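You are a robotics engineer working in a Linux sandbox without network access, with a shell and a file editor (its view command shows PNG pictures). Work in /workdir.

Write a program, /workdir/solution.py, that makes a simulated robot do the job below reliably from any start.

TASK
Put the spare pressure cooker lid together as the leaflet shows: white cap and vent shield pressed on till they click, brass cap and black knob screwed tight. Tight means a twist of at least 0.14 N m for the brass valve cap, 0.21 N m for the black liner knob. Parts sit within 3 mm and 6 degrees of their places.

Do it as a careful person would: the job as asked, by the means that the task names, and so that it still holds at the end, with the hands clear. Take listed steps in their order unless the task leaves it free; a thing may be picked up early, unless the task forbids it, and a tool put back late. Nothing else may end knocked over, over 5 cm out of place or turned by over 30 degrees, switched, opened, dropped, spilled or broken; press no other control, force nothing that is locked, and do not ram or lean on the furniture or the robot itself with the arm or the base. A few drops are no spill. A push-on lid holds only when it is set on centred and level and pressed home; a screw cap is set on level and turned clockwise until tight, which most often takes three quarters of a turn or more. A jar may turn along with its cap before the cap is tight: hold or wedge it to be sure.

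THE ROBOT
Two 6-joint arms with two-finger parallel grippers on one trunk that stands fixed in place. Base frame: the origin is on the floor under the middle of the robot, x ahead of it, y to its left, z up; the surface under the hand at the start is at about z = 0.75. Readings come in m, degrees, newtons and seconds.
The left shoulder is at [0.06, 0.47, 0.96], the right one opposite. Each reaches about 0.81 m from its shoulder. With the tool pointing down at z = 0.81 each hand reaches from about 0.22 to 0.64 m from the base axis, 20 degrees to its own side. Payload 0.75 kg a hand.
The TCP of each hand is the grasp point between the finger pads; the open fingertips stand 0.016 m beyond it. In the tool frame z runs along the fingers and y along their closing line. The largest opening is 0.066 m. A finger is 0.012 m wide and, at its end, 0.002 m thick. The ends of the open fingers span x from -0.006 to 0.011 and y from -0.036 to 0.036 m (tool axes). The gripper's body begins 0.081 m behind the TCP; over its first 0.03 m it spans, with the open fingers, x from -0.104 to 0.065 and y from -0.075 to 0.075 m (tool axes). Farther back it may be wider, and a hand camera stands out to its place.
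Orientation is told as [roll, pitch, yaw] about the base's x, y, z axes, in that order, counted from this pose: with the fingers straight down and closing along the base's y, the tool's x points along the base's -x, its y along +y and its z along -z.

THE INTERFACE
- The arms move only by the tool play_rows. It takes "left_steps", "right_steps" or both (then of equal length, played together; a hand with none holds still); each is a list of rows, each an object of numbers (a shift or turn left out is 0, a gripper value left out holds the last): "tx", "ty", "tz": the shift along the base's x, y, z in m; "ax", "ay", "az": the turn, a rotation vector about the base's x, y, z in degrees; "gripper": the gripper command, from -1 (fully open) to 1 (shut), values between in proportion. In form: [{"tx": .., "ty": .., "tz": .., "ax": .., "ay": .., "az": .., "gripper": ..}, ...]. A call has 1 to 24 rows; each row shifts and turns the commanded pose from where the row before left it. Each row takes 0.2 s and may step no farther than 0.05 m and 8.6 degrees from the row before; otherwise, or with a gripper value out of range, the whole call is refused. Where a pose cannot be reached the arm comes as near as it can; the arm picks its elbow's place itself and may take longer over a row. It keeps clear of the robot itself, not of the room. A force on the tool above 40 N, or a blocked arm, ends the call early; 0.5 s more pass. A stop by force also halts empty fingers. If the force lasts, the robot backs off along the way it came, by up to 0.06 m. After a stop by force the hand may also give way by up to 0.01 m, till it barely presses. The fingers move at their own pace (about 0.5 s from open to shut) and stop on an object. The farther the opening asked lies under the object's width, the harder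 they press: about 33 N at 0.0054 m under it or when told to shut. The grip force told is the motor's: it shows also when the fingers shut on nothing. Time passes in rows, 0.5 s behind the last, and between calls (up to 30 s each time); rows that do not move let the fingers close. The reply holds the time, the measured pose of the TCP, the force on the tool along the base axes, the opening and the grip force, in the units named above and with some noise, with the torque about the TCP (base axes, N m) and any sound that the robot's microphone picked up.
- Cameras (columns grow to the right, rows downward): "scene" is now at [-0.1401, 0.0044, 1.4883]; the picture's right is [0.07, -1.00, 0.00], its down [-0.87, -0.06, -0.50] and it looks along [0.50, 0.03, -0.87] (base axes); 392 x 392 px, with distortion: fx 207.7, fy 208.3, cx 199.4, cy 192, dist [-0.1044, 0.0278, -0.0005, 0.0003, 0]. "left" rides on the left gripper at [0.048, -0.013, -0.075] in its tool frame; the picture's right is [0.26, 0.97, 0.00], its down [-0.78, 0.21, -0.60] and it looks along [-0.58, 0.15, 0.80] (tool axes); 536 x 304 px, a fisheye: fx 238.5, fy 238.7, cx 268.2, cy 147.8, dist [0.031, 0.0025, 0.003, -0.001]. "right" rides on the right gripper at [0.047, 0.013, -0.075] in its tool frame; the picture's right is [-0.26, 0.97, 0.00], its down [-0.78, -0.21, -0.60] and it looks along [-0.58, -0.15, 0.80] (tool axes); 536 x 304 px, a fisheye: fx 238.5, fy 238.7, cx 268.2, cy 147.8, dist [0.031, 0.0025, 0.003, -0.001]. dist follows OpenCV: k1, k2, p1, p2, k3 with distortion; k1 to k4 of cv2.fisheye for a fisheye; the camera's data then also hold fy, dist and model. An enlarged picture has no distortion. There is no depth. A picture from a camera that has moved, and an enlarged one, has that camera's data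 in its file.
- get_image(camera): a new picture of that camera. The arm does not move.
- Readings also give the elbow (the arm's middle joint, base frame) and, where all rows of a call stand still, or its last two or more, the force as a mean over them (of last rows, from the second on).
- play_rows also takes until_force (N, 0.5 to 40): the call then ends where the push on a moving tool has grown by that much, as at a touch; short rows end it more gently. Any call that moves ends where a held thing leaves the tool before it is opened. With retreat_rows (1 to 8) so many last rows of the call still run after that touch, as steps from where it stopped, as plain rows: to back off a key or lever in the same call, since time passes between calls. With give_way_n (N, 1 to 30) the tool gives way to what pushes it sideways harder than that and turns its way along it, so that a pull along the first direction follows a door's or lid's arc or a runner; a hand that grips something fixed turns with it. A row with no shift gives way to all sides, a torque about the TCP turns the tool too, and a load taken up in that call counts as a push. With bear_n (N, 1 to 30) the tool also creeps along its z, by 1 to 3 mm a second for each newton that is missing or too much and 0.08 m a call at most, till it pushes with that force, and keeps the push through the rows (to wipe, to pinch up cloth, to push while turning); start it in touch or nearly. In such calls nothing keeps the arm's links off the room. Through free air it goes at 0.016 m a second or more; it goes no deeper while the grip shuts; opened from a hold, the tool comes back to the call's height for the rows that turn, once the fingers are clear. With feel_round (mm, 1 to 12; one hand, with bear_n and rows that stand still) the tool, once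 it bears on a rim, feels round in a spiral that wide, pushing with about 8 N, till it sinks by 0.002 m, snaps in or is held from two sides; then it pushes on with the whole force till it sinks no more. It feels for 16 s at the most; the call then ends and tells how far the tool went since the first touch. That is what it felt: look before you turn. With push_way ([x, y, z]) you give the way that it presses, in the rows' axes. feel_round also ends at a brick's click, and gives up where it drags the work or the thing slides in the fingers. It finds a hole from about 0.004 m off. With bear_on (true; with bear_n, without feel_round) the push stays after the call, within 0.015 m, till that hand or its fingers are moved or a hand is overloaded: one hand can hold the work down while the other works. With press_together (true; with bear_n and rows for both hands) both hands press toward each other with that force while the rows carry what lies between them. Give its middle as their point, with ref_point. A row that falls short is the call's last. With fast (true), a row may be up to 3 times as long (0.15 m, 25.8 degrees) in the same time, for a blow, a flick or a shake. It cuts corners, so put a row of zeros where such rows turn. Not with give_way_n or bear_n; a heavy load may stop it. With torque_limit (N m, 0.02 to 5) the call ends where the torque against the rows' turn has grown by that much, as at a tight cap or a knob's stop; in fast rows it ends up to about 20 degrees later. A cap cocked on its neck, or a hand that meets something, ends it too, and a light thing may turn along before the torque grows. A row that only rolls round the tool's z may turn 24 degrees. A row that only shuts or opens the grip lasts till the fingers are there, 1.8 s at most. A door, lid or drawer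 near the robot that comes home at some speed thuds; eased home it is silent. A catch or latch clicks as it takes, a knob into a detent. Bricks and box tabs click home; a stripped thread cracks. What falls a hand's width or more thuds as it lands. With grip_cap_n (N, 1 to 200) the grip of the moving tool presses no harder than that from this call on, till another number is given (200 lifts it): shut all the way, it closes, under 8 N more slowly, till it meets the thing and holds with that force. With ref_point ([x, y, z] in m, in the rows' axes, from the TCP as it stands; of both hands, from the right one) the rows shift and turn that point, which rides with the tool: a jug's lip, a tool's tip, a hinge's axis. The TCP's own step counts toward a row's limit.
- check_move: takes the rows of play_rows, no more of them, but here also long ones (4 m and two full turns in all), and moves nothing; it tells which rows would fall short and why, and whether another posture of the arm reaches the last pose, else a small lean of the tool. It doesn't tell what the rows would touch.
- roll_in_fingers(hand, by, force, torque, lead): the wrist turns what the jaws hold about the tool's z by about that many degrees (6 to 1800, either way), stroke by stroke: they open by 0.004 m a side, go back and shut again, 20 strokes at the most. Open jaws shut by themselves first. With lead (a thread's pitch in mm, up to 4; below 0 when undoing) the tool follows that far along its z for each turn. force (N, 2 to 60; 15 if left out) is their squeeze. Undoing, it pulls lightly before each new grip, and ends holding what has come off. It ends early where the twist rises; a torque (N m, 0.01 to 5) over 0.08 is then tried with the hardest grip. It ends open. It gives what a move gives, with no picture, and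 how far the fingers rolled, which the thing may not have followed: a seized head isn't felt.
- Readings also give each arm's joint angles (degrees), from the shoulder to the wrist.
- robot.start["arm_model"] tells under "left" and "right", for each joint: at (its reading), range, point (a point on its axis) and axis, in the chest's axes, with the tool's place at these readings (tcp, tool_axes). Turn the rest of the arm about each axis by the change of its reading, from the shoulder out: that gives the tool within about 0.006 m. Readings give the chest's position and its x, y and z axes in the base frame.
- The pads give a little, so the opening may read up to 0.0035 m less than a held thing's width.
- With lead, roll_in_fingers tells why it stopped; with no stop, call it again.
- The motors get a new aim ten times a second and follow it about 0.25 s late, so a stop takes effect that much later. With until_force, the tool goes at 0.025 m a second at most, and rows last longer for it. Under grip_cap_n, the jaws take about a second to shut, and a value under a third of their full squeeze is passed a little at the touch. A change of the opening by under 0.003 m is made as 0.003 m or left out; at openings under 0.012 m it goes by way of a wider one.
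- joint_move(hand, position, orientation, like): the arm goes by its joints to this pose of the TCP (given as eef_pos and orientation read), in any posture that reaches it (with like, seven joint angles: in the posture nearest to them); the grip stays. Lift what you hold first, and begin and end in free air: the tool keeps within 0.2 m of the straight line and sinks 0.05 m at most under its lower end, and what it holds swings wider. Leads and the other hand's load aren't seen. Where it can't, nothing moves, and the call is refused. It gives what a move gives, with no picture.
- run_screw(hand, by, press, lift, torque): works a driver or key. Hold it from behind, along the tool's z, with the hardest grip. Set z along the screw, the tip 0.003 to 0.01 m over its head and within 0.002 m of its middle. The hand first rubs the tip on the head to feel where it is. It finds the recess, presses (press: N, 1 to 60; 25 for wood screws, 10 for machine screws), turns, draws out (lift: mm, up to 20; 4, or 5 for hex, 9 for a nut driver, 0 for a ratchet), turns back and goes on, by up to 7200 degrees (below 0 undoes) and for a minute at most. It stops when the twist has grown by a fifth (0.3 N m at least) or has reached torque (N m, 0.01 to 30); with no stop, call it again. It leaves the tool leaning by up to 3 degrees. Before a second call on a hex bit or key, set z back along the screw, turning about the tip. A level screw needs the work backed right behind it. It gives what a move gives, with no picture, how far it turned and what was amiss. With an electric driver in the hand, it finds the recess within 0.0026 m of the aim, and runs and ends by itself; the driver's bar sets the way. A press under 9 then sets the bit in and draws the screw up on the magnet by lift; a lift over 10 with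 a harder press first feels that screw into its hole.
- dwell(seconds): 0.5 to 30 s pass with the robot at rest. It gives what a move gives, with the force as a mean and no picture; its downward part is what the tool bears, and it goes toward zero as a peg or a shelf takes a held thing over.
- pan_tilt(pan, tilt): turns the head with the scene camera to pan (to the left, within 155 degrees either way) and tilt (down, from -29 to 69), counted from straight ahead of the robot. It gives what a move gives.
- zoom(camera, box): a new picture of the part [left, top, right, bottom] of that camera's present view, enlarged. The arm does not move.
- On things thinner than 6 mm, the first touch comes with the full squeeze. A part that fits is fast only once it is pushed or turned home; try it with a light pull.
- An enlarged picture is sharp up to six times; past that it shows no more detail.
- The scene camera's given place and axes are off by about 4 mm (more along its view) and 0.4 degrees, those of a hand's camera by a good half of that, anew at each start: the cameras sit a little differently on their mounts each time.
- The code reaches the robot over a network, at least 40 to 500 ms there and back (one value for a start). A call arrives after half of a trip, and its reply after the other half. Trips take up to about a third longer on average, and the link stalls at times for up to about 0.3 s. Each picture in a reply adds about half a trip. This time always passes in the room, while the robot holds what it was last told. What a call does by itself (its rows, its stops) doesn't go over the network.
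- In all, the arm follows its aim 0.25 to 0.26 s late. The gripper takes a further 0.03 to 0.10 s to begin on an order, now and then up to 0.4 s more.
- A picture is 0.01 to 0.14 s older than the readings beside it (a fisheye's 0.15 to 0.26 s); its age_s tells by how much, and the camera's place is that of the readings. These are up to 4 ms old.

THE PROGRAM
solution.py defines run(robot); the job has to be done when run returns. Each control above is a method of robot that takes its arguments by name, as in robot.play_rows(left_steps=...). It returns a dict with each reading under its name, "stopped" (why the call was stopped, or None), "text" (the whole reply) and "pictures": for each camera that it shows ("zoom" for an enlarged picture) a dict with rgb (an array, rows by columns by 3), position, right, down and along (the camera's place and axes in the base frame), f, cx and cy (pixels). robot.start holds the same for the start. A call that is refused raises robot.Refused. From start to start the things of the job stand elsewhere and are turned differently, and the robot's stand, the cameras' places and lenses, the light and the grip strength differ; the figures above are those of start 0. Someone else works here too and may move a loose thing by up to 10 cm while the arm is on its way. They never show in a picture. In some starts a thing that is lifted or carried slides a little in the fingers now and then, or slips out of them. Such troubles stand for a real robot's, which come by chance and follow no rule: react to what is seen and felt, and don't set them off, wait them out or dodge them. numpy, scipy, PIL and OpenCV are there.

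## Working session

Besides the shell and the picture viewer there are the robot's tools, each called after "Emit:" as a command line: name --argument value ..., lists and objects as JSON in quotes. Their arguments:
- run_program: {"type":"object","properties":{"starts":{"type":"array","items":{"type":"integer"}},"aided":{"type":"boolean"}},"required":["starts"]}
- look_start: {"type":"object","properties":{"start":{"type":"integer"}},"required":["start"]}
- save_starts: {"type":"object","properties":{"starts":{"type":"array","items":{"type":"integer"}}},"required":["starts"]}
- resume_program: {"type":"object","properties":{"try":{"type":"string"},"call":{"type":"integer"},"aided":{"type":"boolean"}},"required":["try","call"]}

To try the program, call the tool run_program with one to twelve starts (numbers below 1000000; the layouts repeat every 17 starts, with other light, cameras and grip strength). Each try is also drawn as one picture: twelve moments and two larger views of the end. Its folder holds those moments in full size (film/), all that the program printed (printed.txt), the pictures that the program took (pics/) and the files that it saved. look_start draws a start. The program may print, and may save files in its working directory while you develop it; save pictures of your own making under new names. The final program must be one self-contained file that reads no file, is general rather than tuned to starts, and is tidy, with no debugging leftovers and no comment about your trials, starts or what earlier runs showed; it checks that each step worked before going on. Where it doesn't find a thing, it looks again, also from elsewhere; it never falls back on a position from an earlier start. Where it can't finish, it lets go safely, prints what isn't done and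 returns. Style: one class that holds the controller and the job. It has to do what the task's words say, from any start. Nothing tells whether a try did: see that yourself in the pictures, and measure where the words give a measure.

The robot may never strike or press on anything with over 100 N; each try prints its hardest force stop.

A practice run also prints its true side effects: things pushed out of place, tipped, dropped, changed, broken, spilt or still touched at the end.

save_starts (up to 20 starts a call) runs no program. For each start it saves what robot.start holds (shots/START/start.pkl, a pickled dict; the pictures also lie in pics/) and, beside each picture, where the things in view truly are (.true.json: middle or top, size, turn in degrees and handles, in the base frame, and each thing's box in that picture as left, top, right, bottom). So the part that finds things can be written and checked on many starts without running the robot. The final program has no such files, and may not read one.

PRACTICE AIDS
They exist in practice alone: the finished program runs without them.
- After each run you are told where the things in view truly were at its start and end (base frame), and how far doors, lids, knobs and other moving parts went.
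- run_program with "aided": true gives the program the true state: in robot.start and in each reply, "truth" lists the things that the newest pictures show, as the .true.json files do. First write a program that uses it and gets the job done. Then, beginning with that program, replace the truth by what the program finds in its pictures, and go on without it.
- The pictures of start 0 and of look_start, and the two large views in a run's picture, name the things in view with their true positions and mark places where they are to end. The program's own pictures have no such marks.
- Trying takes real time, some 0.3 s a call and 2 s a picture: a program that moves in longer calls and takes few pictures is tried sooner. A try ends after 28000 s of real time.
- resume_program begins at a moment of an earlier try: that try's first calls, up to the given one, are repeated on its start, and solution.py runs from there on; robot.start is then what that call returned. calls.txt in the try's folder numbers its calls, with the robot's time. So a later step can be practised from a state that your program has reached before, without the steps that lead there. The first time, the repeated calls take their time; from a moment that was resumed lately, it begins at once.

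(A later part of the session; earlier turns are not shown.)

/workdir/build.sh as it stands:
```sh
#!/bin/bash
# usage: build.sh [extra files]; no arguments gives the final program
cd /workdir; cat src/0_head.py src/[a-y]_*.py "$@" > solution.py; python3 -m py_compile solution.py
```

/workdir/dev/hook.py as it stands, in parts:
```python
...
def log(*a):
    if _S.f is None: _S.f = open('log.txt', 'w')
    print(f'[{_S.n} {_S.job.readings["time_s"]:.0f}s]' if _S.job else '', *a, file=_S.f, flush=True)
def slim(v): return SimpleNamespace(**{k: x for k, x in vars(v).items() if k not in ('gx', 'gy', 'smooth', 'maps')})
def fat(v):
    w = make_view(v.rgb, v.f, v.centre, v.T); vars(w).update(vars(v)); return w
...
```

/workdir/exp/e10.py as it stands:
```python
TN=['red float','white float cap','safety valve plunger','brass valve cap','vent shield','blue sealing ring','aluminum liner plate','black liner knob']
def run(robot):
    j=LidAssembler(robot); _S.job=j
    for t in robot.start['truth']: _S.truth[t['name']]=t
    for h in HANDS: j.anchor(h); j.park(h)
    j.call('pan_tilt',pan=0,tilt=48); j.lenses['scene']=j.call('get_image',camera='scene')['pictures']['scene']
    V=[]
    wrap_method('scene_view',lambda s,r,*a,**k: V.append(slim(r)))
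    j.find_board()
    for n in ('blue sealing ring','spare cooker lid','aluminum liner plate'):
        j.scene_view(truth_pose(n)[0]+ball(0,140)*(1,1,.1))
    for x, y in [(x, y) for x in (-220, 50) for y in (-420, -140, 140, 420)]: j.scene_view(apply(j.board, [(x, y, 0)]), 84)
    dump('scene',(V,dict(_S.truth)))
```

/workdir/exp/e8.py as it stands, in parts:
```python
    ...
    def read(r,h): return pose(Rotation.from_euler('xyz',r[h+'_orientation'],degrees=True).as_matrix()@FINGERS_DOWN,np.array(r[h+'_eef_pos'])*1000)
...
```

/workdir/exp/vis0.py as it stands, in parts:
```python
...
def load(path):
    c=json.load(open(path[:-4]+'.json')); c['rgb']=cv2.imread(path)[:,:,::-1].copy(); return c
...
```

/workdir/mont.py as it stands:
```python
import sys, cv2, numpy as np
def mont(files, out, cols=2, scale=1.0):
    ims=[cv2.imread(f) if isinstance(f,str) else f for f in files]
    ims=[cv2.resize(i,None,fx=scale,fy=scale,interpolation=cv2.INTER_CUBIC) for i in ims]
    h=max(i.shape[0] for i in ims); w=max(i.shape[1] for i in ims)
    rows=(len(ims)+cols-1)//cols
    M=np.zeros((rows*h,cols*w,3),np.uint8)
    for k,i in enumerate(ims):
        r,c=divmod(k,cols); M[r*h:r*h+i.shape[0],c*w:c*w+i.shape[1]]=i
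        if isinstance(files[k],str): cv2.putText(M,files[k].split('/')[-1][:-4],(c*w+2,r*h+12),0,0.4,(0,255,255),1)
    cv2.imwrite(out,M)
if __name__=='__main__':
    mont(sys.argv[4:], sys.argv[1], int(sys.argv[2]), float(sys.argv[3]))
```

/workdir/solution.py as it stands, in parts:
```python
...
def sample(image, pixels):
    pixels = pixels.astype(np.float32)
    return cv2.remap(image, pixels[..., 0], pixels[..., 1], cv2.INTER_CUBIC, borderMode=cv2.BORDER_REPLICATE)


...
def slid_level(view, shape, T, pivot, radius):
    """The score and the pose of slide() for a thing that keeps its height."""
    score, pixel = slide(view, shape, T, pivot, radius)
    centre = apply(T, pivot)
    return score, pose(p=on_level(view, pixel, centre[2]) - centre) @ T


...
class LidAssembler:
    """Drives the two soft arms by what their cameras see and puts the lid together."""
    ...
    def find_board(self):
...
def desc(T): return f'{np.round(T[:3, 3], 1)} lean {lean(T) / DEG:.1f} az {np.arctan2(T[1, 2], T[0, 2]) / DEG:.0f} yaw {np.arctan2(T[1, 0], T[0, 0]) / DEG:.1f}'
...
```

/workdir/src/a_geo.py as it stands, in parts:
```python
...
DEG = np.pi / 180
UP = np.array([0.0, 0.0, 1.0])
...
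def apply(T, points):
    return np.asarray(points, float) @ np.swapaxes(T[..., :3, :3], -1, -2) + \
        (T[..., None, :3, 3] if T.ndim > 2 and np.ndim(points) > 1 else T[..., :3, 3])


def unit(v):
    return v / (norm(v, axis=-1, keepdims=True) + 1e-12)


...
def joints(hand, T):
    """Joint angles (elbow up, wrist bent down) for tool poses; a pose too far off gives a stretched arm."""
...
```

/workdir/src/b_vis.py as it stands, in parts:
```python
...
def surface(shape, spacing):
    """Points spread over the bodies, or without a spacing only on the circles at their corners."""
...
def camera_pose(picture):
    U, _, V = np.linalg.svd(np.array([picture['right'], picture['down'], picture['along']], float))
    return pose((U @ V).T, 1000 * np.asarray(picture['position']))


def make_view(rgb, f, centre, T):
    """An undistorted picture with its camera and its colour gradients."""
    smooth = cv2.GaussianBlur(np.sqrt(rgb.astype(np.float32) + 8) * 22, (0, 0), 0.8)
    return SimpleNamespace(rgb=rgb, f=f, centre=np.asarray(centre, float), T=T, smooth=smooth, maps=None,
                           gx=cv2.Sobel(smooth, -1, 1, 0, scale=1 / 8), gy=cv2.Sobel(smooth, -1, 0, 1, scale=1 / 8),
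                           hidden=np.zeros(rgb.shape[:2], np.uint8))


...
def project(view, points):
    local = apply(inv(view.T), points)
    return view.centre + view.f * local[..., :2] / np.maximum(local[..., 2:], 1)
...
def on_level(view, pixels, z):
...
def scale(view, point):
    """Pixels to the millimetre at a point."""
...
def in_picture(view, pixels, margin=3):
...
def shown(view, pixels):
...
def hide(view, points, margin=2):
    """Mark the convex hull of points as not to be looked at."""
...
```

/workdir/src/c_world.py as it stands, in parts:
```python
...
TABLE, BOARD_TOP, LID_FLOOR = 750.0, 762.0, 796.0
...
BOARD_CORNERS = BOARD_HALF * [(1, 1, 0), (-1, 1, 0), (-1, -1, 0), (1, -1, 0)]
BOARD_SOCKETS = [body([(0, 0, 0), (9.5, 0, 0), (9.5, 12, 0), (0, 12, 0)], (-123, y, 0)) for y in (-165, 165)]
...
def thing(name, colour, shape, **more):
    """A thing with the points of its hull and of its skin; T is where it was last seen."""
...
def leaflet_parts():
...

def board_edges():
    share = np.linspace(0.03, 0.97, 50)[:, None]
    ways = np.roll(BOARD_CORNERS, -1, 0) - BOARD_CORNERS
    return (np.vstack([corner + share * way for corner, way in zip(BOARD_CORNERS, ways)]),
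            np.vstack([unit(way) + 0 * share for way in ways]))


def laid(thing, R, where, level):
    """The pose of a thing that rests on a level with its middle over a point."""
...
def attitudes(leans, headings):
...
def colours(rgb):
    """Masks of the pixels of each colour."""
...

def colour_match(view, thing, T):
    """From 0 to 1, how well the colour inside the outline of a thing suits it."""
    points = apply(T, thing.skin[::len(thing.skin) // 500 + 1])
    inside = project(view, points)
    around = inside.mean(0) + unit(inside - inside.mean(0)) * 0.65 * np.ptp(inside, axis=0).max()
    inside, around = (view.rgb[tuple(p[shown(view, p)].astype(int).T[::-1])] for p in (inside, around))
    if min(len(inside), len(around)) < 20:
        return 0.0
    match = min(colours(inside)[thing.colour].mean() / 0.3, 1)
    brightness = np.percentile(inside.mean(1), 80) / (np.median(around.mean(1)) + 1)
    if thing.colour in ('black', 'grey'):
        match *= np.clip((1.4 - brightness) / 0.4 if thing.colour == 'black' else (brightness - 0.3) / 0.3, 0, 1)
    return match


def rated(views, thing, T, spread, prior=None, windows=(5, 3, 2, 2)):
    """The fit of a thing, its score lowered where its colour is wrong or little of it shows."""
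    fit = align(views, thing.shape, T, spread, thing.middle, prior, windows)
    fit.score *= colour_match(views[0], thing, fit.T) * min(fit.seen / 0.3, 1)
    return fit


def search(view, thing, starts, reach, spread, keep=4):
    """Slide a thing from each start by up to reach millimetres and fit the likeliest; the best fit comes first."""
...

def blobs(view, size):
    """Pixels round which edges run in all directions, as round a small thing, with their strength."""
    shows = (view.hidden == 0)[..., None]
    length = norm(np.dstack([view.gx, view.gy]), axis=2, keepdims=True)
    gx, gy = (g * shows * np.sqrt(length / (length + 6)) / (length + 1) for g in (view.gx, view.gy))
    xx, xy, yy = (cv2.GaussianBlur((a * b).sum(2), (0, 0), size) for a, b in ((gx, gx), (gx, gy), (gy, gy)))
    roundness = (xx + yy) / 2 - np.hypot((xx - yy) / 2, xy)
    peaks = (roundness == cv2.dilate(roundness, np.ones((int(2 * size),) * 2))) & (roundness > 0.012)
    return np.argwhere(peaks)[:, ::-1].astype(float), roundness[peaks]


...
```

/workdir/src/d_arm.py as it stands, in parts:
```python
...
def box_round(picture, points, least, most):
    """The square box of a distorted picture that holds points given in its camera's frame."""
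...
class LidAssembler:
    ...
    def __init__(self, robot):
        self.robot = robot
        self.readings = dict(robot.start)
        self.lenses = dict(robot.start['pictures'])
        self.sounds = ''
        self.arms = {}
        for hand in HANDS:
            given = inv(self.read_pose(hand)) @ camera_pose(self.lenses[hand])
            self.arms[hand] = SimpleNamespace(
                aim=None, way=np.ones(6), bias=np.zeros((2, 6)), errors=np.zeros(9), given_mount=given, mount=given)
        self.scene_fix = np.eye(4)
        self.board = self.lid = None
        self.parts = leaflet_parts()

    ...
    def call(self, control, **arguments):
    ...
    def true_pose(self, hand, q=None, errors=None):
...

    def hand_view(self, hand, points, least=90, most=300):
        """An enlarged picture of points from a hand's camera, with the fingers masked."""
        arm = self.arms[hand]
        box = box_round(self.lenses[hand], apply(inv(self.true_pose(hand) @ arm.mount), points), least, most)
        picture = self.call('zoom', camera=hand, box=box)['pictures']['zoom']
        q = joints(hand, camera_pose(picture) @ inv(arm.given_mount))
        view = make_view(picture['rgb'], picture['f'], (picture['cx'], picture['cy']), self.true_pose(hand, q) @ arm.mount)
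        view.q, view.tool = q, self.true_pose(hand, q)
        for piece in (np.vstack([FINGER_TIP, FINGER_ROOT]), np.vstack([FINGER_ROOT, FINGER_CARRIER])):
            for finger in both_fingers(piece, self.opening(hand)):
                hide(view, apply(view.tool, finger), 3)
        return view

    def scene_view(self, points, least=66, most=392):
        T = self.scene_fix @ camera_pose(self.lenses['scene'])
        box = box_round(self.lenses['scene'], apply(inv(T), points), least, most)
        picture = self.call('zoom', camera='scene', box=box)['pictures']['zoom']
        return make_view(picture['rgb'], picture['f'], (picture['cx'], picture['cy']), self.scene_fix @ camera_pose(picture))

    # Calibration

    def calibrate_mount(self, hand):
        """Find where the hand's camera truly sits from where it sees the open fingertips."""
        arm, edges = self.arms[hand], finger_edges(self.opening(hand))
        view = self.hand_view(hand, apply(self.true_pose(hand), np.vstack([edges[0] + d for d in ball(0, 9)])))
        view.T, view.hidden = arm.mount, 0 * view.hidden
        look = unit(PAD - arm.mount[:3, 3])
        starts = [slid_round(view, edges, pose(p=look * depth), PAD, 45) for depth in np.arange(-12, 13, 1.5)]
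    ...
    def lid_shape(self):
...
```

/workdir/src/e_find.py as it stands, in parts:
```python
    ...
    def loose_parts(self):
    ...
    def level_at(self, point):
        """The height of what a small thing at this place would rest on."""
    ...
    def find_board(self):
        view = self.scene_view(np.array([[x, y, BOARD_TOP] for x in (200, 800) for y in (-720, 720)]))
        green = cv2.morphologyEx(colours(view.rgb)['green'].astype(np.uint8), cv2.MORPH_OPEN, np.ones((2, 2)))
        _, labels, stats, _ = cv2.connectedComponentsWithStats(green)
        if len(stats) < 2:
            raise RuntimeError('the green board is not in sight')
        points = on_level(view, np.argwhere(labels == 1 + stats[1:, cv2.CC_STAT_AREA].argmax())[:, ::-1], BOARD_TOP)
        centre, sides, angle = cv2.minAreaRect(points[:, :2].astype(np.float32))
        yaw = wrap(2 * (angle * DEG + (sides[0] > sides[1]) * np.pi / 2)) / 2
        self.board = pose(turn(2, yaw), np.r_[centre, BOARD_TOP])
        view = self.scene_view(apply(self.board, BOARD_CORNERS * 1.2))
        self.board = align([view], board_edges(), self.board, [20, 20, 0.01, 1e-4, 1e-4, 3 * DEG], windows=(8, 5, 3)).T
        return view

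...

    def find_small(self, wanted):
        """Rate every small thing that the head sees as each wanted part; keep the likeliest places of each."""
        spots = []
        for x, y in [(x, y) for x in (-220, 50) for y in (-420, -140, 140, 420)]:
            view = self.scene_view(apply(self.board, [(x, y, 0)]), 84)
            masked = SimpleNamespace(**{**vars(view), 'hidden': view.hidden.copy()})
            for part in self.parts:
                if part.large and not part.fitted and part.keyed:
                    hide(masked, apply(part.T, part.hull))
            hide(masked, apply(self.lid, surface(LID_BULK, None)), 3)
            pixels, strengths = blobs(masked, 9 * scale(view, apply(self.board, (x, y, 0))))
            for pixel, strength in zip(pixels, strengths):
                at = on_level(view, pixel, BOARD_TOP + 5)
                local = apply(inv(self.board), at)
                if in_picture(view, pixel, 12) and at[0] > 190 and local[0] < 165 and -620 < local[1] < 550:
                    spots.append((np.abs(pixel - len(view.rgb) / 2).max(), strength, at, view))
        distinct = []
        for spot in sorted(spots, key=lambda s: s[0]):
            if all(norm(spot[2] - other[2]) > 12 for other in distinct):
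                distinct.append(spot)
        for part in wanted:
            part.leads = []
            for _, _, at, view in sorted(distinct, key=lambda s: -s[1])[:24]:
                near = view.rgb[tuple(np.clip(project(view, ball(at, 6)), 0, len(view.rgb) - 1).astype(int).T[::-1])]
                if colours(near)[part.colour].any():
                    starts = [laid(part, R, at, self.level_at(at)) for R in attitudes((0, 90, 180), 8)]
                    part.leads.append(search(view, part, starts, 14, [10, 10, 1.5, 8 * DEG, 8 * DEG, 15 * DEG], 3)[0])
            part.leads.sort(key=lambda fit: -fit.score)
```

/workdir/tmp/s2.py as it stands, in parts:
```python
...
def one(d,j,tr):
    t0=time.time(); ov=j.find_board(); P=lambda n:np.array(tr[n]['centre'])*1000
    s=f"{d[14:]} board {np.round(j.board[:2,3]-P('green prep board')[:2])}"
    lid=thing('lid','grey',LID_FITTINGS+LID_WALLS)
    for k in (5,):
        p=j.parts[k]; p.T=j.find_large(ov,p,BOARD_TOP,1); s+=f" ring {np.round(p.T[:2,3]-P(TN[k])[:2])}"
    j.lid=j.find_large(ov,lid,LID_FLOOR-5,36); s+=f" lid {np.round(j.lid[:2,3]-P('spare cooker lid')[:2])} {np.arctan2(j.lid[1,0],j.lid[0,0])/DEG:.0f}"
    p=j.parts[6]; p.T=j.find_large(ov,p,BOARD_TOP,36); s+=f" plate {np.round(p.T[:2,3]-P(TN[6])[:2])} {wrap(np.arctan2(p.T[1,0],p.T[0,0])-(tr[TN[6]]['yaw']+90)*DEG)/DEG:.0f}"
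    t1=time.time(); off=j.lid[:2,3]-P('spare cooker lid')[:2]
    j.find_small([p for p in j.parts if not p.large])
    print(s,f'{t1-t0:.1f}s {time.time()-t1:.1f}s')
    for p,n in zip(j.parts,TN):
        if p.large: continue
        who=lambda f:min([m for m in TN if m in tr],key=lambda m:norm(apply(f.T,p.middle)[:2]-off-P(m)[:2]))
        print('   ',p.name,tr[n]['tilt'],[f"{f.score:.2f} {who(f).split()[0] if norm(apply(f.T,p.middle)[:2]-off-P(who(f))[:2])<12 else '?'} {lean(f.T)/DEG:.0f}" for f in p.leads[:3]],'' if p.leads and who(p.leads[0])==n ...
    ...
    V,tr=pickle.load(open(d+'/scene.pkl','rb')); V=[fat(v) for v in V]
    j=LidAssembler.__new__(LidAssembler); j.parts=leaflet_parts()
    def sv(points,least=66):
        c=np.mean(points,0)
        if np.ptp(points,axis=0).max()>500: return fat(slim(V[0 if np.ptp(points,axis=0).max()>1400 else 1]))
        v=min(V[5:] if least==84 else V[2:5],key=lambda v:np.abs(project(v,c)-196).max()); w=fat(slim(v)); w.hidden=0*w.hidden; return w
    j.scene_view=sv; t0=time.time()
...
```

View /workdir/tmp/a.png

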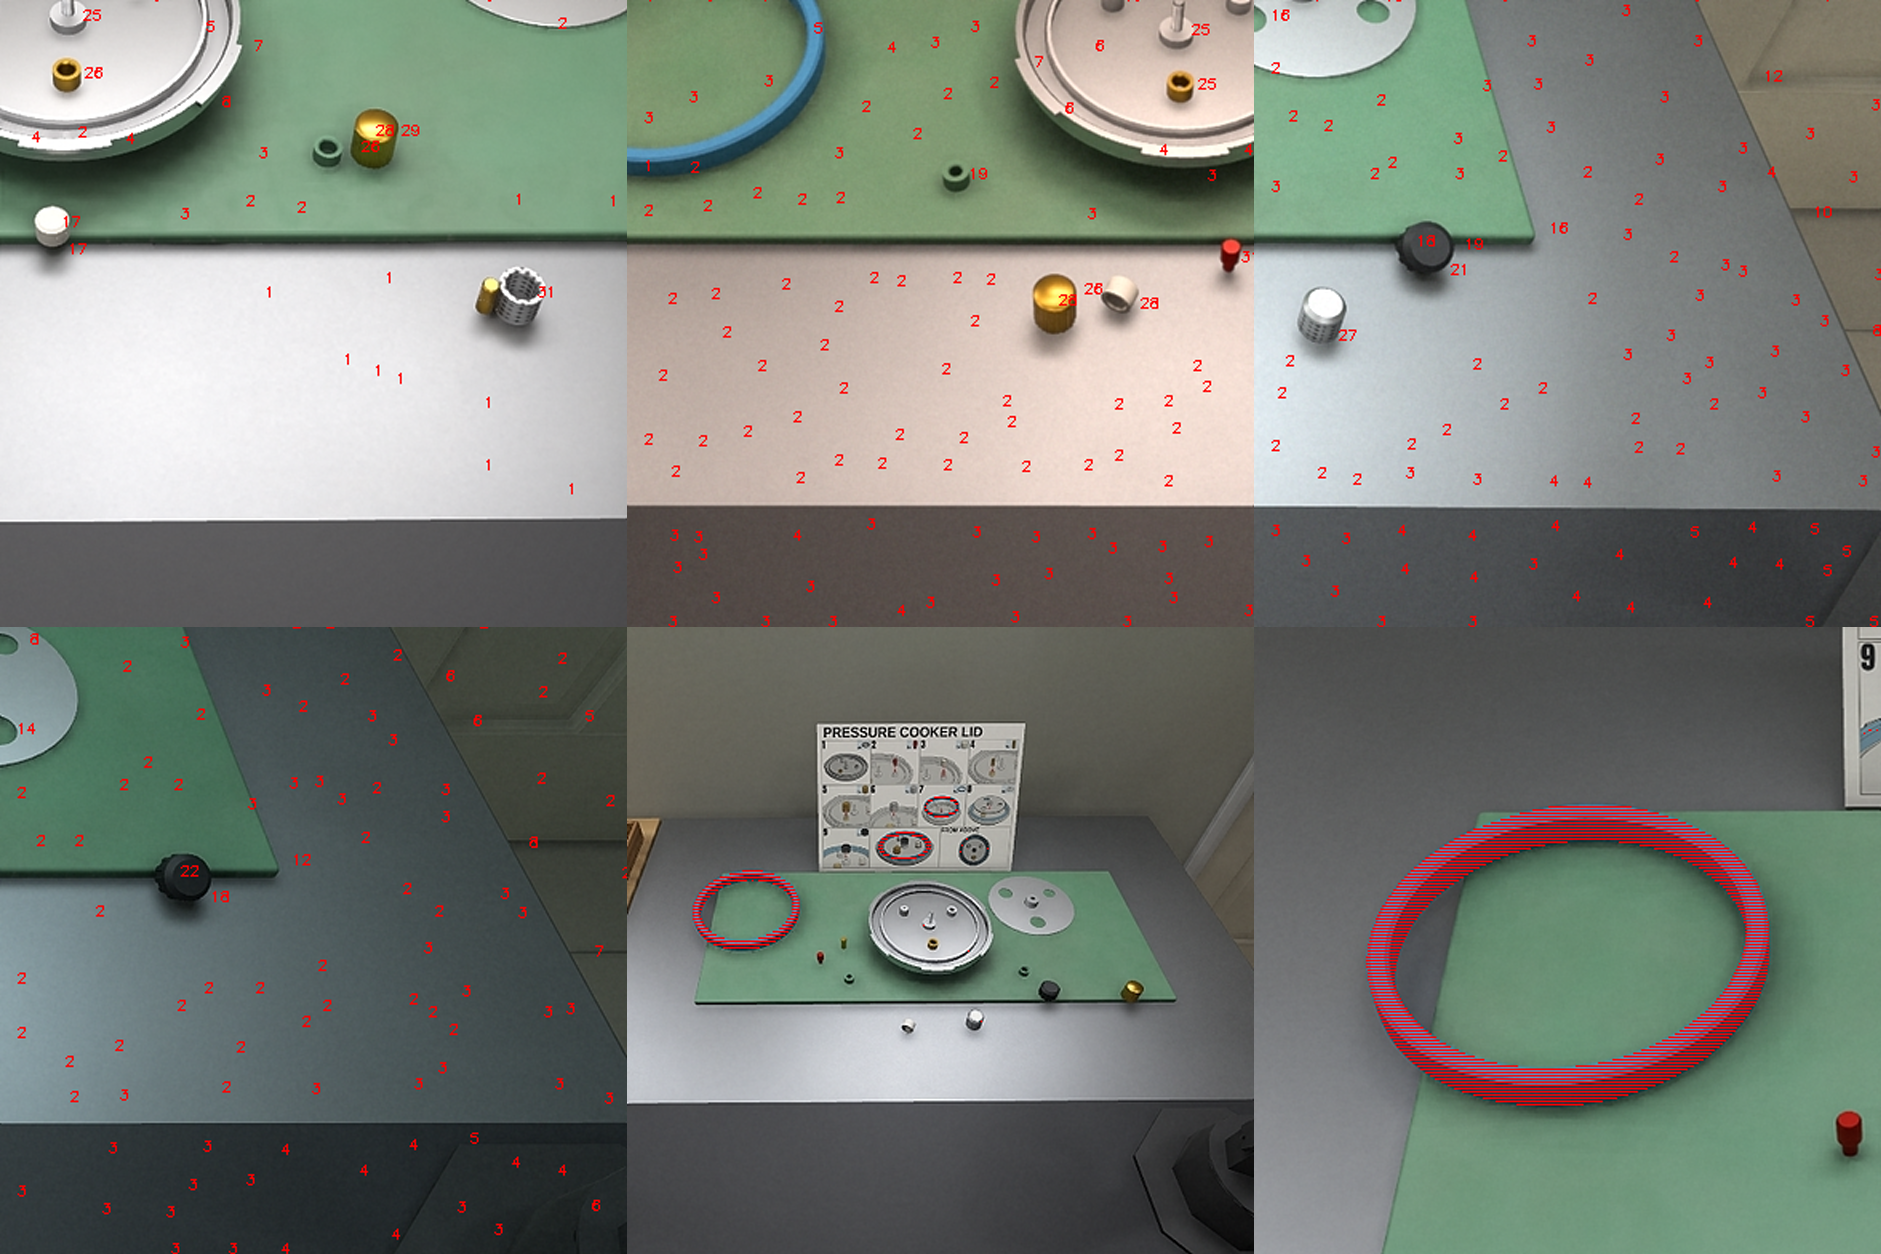

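```bash
cd /workdir; python3 - <<'E'
s=open('src/c_world.py').read()
s=s.replace('''def board_edges():
    share = np.linspace(0.03, 0.97, 50)[:, None]
    ways = np.roll(BOARD_CORNERS, -1, 0) - BOARD_CORNERS
    return (np.vstack([corner + share * way for corner, way in zip(BOARD_CORNERS, ways)]),
            np.vstack([unit(way) + 0 * share for way in ways]))
''','''def board_edges():
    """Points and tangents along the board's top, and along the foot of its near side."""
    share = np.linspace(0.03, 0.97, 50)[:, None]
    lines = list(zip(BOARD_CORNERS, np.roll(BOARD_CORNERS, -1, 0) - BOARD_CORNERS))
    lines.append((lines[1][0] + (TABLE - BOARD_TOP) * UP, lines[1][1]))
    return np.vstack([start + share * way for start, way in lines]), np.vstack([unit(way) + 0 * share for _, way in lines])
''')
a=s.index("def colour_match"); b=s.index("def rated")
s=s[:a]+'''def pixels_at(view, pixels):
    return view.rgb[tuple(pixels[shown(view, pixels)].astype(int).T[::-1])]


def tint(view, points):
    """The gains that make the colour at some points grey."""
    rgb = pixels_at(view, project(view, points)).astype(float) + 1
    return np.median(rgb.mean(1, keepdims=True) / rgb, axis=0) if len(rgb) else np.ones(3)


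def colour_match(view, thing, T):
    """From 0 to 1, how well the colour inside the outline of a thing, and round it, suits the thing."""
    inside = project(view, apply(T, thing.skin[::len(thing.skin) // 500 + 1]))
    around = inside.mean(0) + unit(inside - inside.mean(0)) * 0.65 * np.ptp(inside, axis=0).max()
    inside, around = pixels_at(view, inside), pixels_at(view, around)
    if min(len(inside), len(around)) < 20:
        return 0.0
    share = {colour: mask.mean() for colour, mask in colours(inside).items()}
    match = min(share[thing.colour] / 0.35, 1)
    if thing.colour in ('black', 'grey'):
        brightness = np.percentile(inside.mean(1), 80) / (np.median(around.mean(1)) + 1)
        match *= np.clip((1.4 - brightness) / 0.4 if thing.colour == 'black' else (brightness - 0.3) / 0.3, 0, 1)
        match *= np.clip(1.4 - 4 * (share['red'] + share['brass'] + share['blue']), 0, 1)
    return match


'''+s[b:]
s=s.replace("(roundness > 0.012)","(roundness > 0.08)")
open('src/c_world.py','w').write(s)

s=open('src/e_find.py').read()
a=s.index("    def find_small")
s=s[:a]+'''    def find_small(self, wanted):
        """Rate each small thing that the head sees as each wanted part, and keep the likeliest places as leads."""
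        spots = []
        for x, y in [(x, y) for x in (-220, 50) for y in (-420, -140, 140, 420)]:
            view = self.scene_view(apply(self.board, [(x, y, 0)]), 84)
            for b in BOARD_SOCKETS:
                hide(view, apply(self.board, surface([b], None)), 0)
            for b in self.lid_shape():
                if b.profile[:, 0].max() < 50:
                    hide(view, apply(self.lid, surface([b], None)), 1)
            for part in self.loose_parts():
                if part not in wanted and part.colour != 'blue':
                    hide(view, apply(part.T, part.hull), 0)
            for pixel, strength in zip(*blobs(view, 10 * scale(view, apply(self.board, (x, y, 0))))):
                at = on_level(view, pixel, BOARD_TOP + 5)
                at = on_level(view, pixel, self.level_at(at) + 10)
                local = apply(inv(self.board), at)
                if in_picture(view, pixel, 15) and at[0] > 190 and local[0] < 165 and -620 < local[1] < 550:
                    spots.append((np.abs(pixel - len(view.rgb) / 2).max(), at, view))
        distinct = []
        for _, at, view in sorted(spots, key=lambda spot: spot[0]):
            if all(norm(at - other) > 12 for other, _ in distinct):
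                distinct.append((at, view))
        for part in sorted(wanted, key=lambda part: (part.colour == 'grey', -part.radius)):
            leads = []
            for at, view in distinct:
                starts = [laid(part, R, at, self.level_at(at)) for R in attitudes((0, 90, 180), 10)]
                leads.append((search(view, part, starts, 22, [10, 10, 1.5, 8 * DEG, 8 * DEG, 15 * DEG])[0], view))
            part.leads = [fit for fit, _ in sorted(leads, key=lambda lead: -lead[0].score) if fit.score > 0.1]
            for view in {id(view): view for _, view in distinct}.values() if part.leads else ():
                hide(view, apply(part.leads[0].T, part.hull), 0)
'''
s=s.replace("""        view = self.scene_view(np.array([[x, y, BOARD_TOP] for x in (200, 800) for y in (-720, 720)]))
        green""","""        field = np.array([[x, y, BOARD_TOP] for x in (200, 800) for y in (-720, 720)])
        self.gains['scene'] = tint(self.scene_view(field), [(x, y, TABLE) for x in (240, 280) for y in range(-300, 301, 20)])
        view = self.scene_view(field)
        green""")
open('src/e_find.py','w').write(s)
s=open('src/d_arm.py').read()
s=s.replace("        self.sounds = ''\n","        self.gains = dict.fromkeys(self.lenses, np.ones(3))\n        self.sounds = ''\n")
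s=s.replace('''    def hand_view(self''','''    def zoom(self, camera, T, points, least, most):
        """An enlarged, white-balanced picture of points from a camera at a pose; it carries the pose as it is read."""
        box = box_round(self.lenses[camera], apply(inv(T), points), least, most)
        picture = self.call('zoom', camera=camera, box=box)['pictures']['zoom']
        rgb = np.clip(picture['rgb'] * self.gains[camera], 0, 255).astype(np.uint8)
        return make_view(rgb, picture['f'], (picture['cx'], picture['cy']), camera_pose(picture))

    def hand_view(self''')
a=s.index("        box = box_round(self.lenses[hand]"); b=s.index("        for piece in (np.vstack")
s=s[:a]+'''        view = self.zoom(hand, self.true_pose(hand) @ arm.mount, points, least, most)
        view.q = joints(hand, view.T @ inv(arm.given_mount))
        view.tool = self.true_pose(hand, view.q)
        view.T = view.tool @ arm.mount
'''+s[b:]
a=s.index("        T = self.scene_fix @ camera_pose"); b=s.index("    # Calibration")
s=s[:a]+'''        view = self.zoom('scene', self.scene_fix @ camera_pose(self.lenses['scene']), points, least, most)
        view.T = self.scene_fix @ view.T
        return view

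'''+s[b:]
open('src/d_arm.py','w').write(s)
s=open('tmp/s2.py').read()
s=s.replace("j.parts=leaflet_parts()","j.parts=leaflet_parts(); j.gains={'scene':np.ones(3)}\n    def wb(v):\n        return make_view(np.clip(v.rgb*j.gains['scene'],0,255).astype(np.uint8),v.f,v.centre,v.T)")
s=s.replace("return fat(slim(V[0 if np.ptp(points,axis=0).max()>1400 else 1]))","return wb(V[0 if np.ptp(points,axis=0).max()>1400 else 1])").replace("w=fat(slim(v)); w.hidden=0*w.hidden; return w","return wb(v)")
s=s.replace("print(s,f","print(s,j.gains['scene'],f")
open('tmp/s2.py','w').write(s)
E
sed -i 's/if part not in wanted and/if not any(part is other for other in wanted) and/' src/e_find.py
./build.sh dev/hook.py exp/e10.py
(OMP_NUM_THREADS=1 python3 tmp/s2.py 0 > tmp/o1 2>&1 &  OMP_NUM_THREADS=1 python3 tmp/s2.py 1 > tmp/o2 2>&1; wait); cat tmp/o1 tmp/o2
```

```text
34 board [-15.  -1.] ring [-17.  -1.] lid [-14.   4.] 0 plate [-11.   9.] -0 [1.   1.   0.99] 1.3s 6.3s
38 board [-3.  3.] ring [-6.  3.] lid [-5.  3.] 0 plate [-3.  3.] 0 [1.01 1.   1.  ] 1.2s 5.5s
    vent shield 0 ['0.71 ? 1', '0.34 white 179', '0.31 ? 90'] WRONG
40 board [-8. -2.] ring [-8.  0.] lid [-9.  0.] -0 plate [-13.   3.] -1 [0.97 1.01 1.03] 1.1s 6.9s
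    white cap 0 ['0.59 white 1', '0.53 ? 88', '0.40 ? 90'] WRONG
44 board [11. -6.] ring [10. -5.] lid [ 9. -5.] -0 plate [ 9. -6.] -0 [0.98 1.   1.02] 1.4s 6.6s
46 board [1. 9.] ring [0. 9.] lid [-1.  6.] 0 plate [-1.  5.] 0 [1.11 0.97 0.94] 1.3s 6.6s
    black knob 35 ['0.44 black 90', '0.44 black 90', '0.43 black 91'] 
49 board [3. 0.] ring [ 0. -1.] lid [ 0. -1.] 0 plate [ 1. -1.] -0 [1.   1.   1.01] 1.4s 7.3s
35 board [ 3. 15.] ring [ 2. 10.] lid [0. 9.] 0 plate [-0. 11.] -0 [0.93 1.02 1.07] 1.3s 6.4s
39 board [ -2. -10.] ring [-1. -9.] lid [ -3. -10.] -0 plate [ -5. -13.] -0 [0.94 0.98 1.09] 1.2s 6.2s
runs/015_start41 RuntimeError('the sealing ring is not in sight')
45 board [8. 4.] ring [10.  5.] lid [5. 3.] -0 plate [3. 4.] -0 [1.03 0.99 0.98] 1.2s 6.0s
    red float 0 ['0.72 red 94'] WRONG
    black knob 30 ['0.41 black 2', '0.41 black 2', '0.29 safety 89'] 
48 board [ 3. -6.] ring [ 1. -5.] lid [ 1. -6.] 0 plate [ 2. -8.] 1 [1.03 1.   0.97] 1.3s 5.7s
50 board [0. 2.] ring [-2.  3.] lid [-1.  2.] 0 plate [2. 0.] -0 [1.03 1.   0.98] 1.2s 5.8s
    black knob 32 ['0.44 black 89', '0.44 black 89', '0.26 vent 179'] 
```

```bash
cd /workdir; python3 - <<'E'
import pickle
from solution import *
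V,tr=pickle.load(open(f'runs/015_start41/scene.pkl','rb')); V=[fat(v) for v in V]
j=LidAssembler.__new__(LidAssembler); it=iter([V[0]]+V); j.scene_view=lambda *a:next(it); j.gains={}
ov=j.find_board(); j.scene_view=lambda *a:V[2]; print(desc(j.board), j.gains)
ring=leaflet_parts()[5]
T=laid(ring,np.eye(3),np.array([611,181.]),762)
for f in search(V[2],ring,[T],20,[20, 20, 0.3, 0.1 * DEG, 0.1 * DEG, 10 * DEG]): print(f.score,desc(f.T))
s,T1=slid_level(ov,ring.shape,T,ring.middle,25); print(s,desc(T1))
E
```

```text
[ 551.7 -170.9  762. ] lean 0.0 az 155 yaw 0.2 {'scene': array([1.02, 1.  , 0.98])}
0.40647786272003417 [597.9 181.  761.9] lean 0.1 az 8 yaw 0.0
0.39775467 [602.1 183.1 762. ] lean 0.0 az 0 yaw 0.0
```

```bash
cd /workdir; python3 - <<'E'
s=open('src/c_world.py').read()
s=s.replace('''def blobs(view, size):''','''def spring_side(view, plunger, T):
    """Above zero where the fine dashes of the plunger's spring lie on the half that a pose takes for the upper one."""
    eye = apply(inv(T), view.T[:3, 3])
    a, z = np.meshgrid(np.arctan2(eye[1], eye[0]) + np.linspace(-0.9, 0.9, 60), np.arange(2.5, 23.55, 0.1))
    pixels = project(view, apply(T, np.dstack([plunger.radius * np.cos(a), plunger.radius * np.sin(a), z])))
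    wall = sample(view.smooth, pixels)
    fine = cv2.GaussianBlur(wall, (0, 0), 1.5) - cv2.GaussianBlur(wall, (0, 0), 1.5, sigmaY=6)
    fine = (norm(fine, axis=2) * shown(view, pixels)) ** 2
    return np.log((fine[z > 14].mean() + 0.01) / (fine[z < 11].mean() + 0.01))


def blobs(view, size):''')
open('src/c_world.py','w').write(s)
E
./build.sh dev/hook.py exp/e10.py
cat > tmp/s3.py <<'E'
import pickle,sys,glob,time
sys.path.insert(0,'.')
from solution import *
from mont import mont
th=leaflet_parts()[2]; ims=[]
for d in sorted(glob.glob('runs/01[34]_start*')):
    try: P=pickle.load(open(d+'/parts.pkl','rb'))
    except: continue
    for n,h,v,t in P:
        if 'plunger' not in n: continue
        v=fat(v); c=np.array(t['centre'])*1000; lev=750 if t['foot_top_z'][0]<.756 else 762
        f=search(v,th,[laid(th,R,c,lev) for R in attitudes((t['tilt'],),18)],15,[20,20,4,6*DEG,6*DEG,10*DEG])[0]
        s=spring_side(v,th,f.T); print(f"{d[14:]} t{t['tilt']} {s:.2f}",end=' | ')
        if t['tilt']:
            im=v.rgb[:,:,::-1].copy(); cv2.circle(im,tuple(project(v,apply(f.T,(0,0,28 if s>0 else -2))).astype(int)),6,(0,0,255),-1); ims.append(im)
mont(ims,'tmp/a.png',4,.7)
E
python3 tmp/s3.py
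```

```text
2 t0 3.03 | 2 t0 3.01 | 17 t0 1.83 | 17 t0 4.32 | 18 t0 1.59 | 18 t0 4.40 | 19 t0 2.23 | 19 t0 3.21 | 20 t90 4.04 | 20 t90 6.04 | 25 t0 2.43 | 25 t0 2.89 | 26 t90 -3.33 | 26 t90 -3.21 | 27 t0 1.48 | 27 t0 2.52 | 28 t0 3.13 | 28 t0 2.95 | 30 t0 2.37 | 30 t0 2.38 | 31 t0 1.83 | 31 t0 2.25 | 33 t0 2.03 | 33 t0 3.78 | 
```

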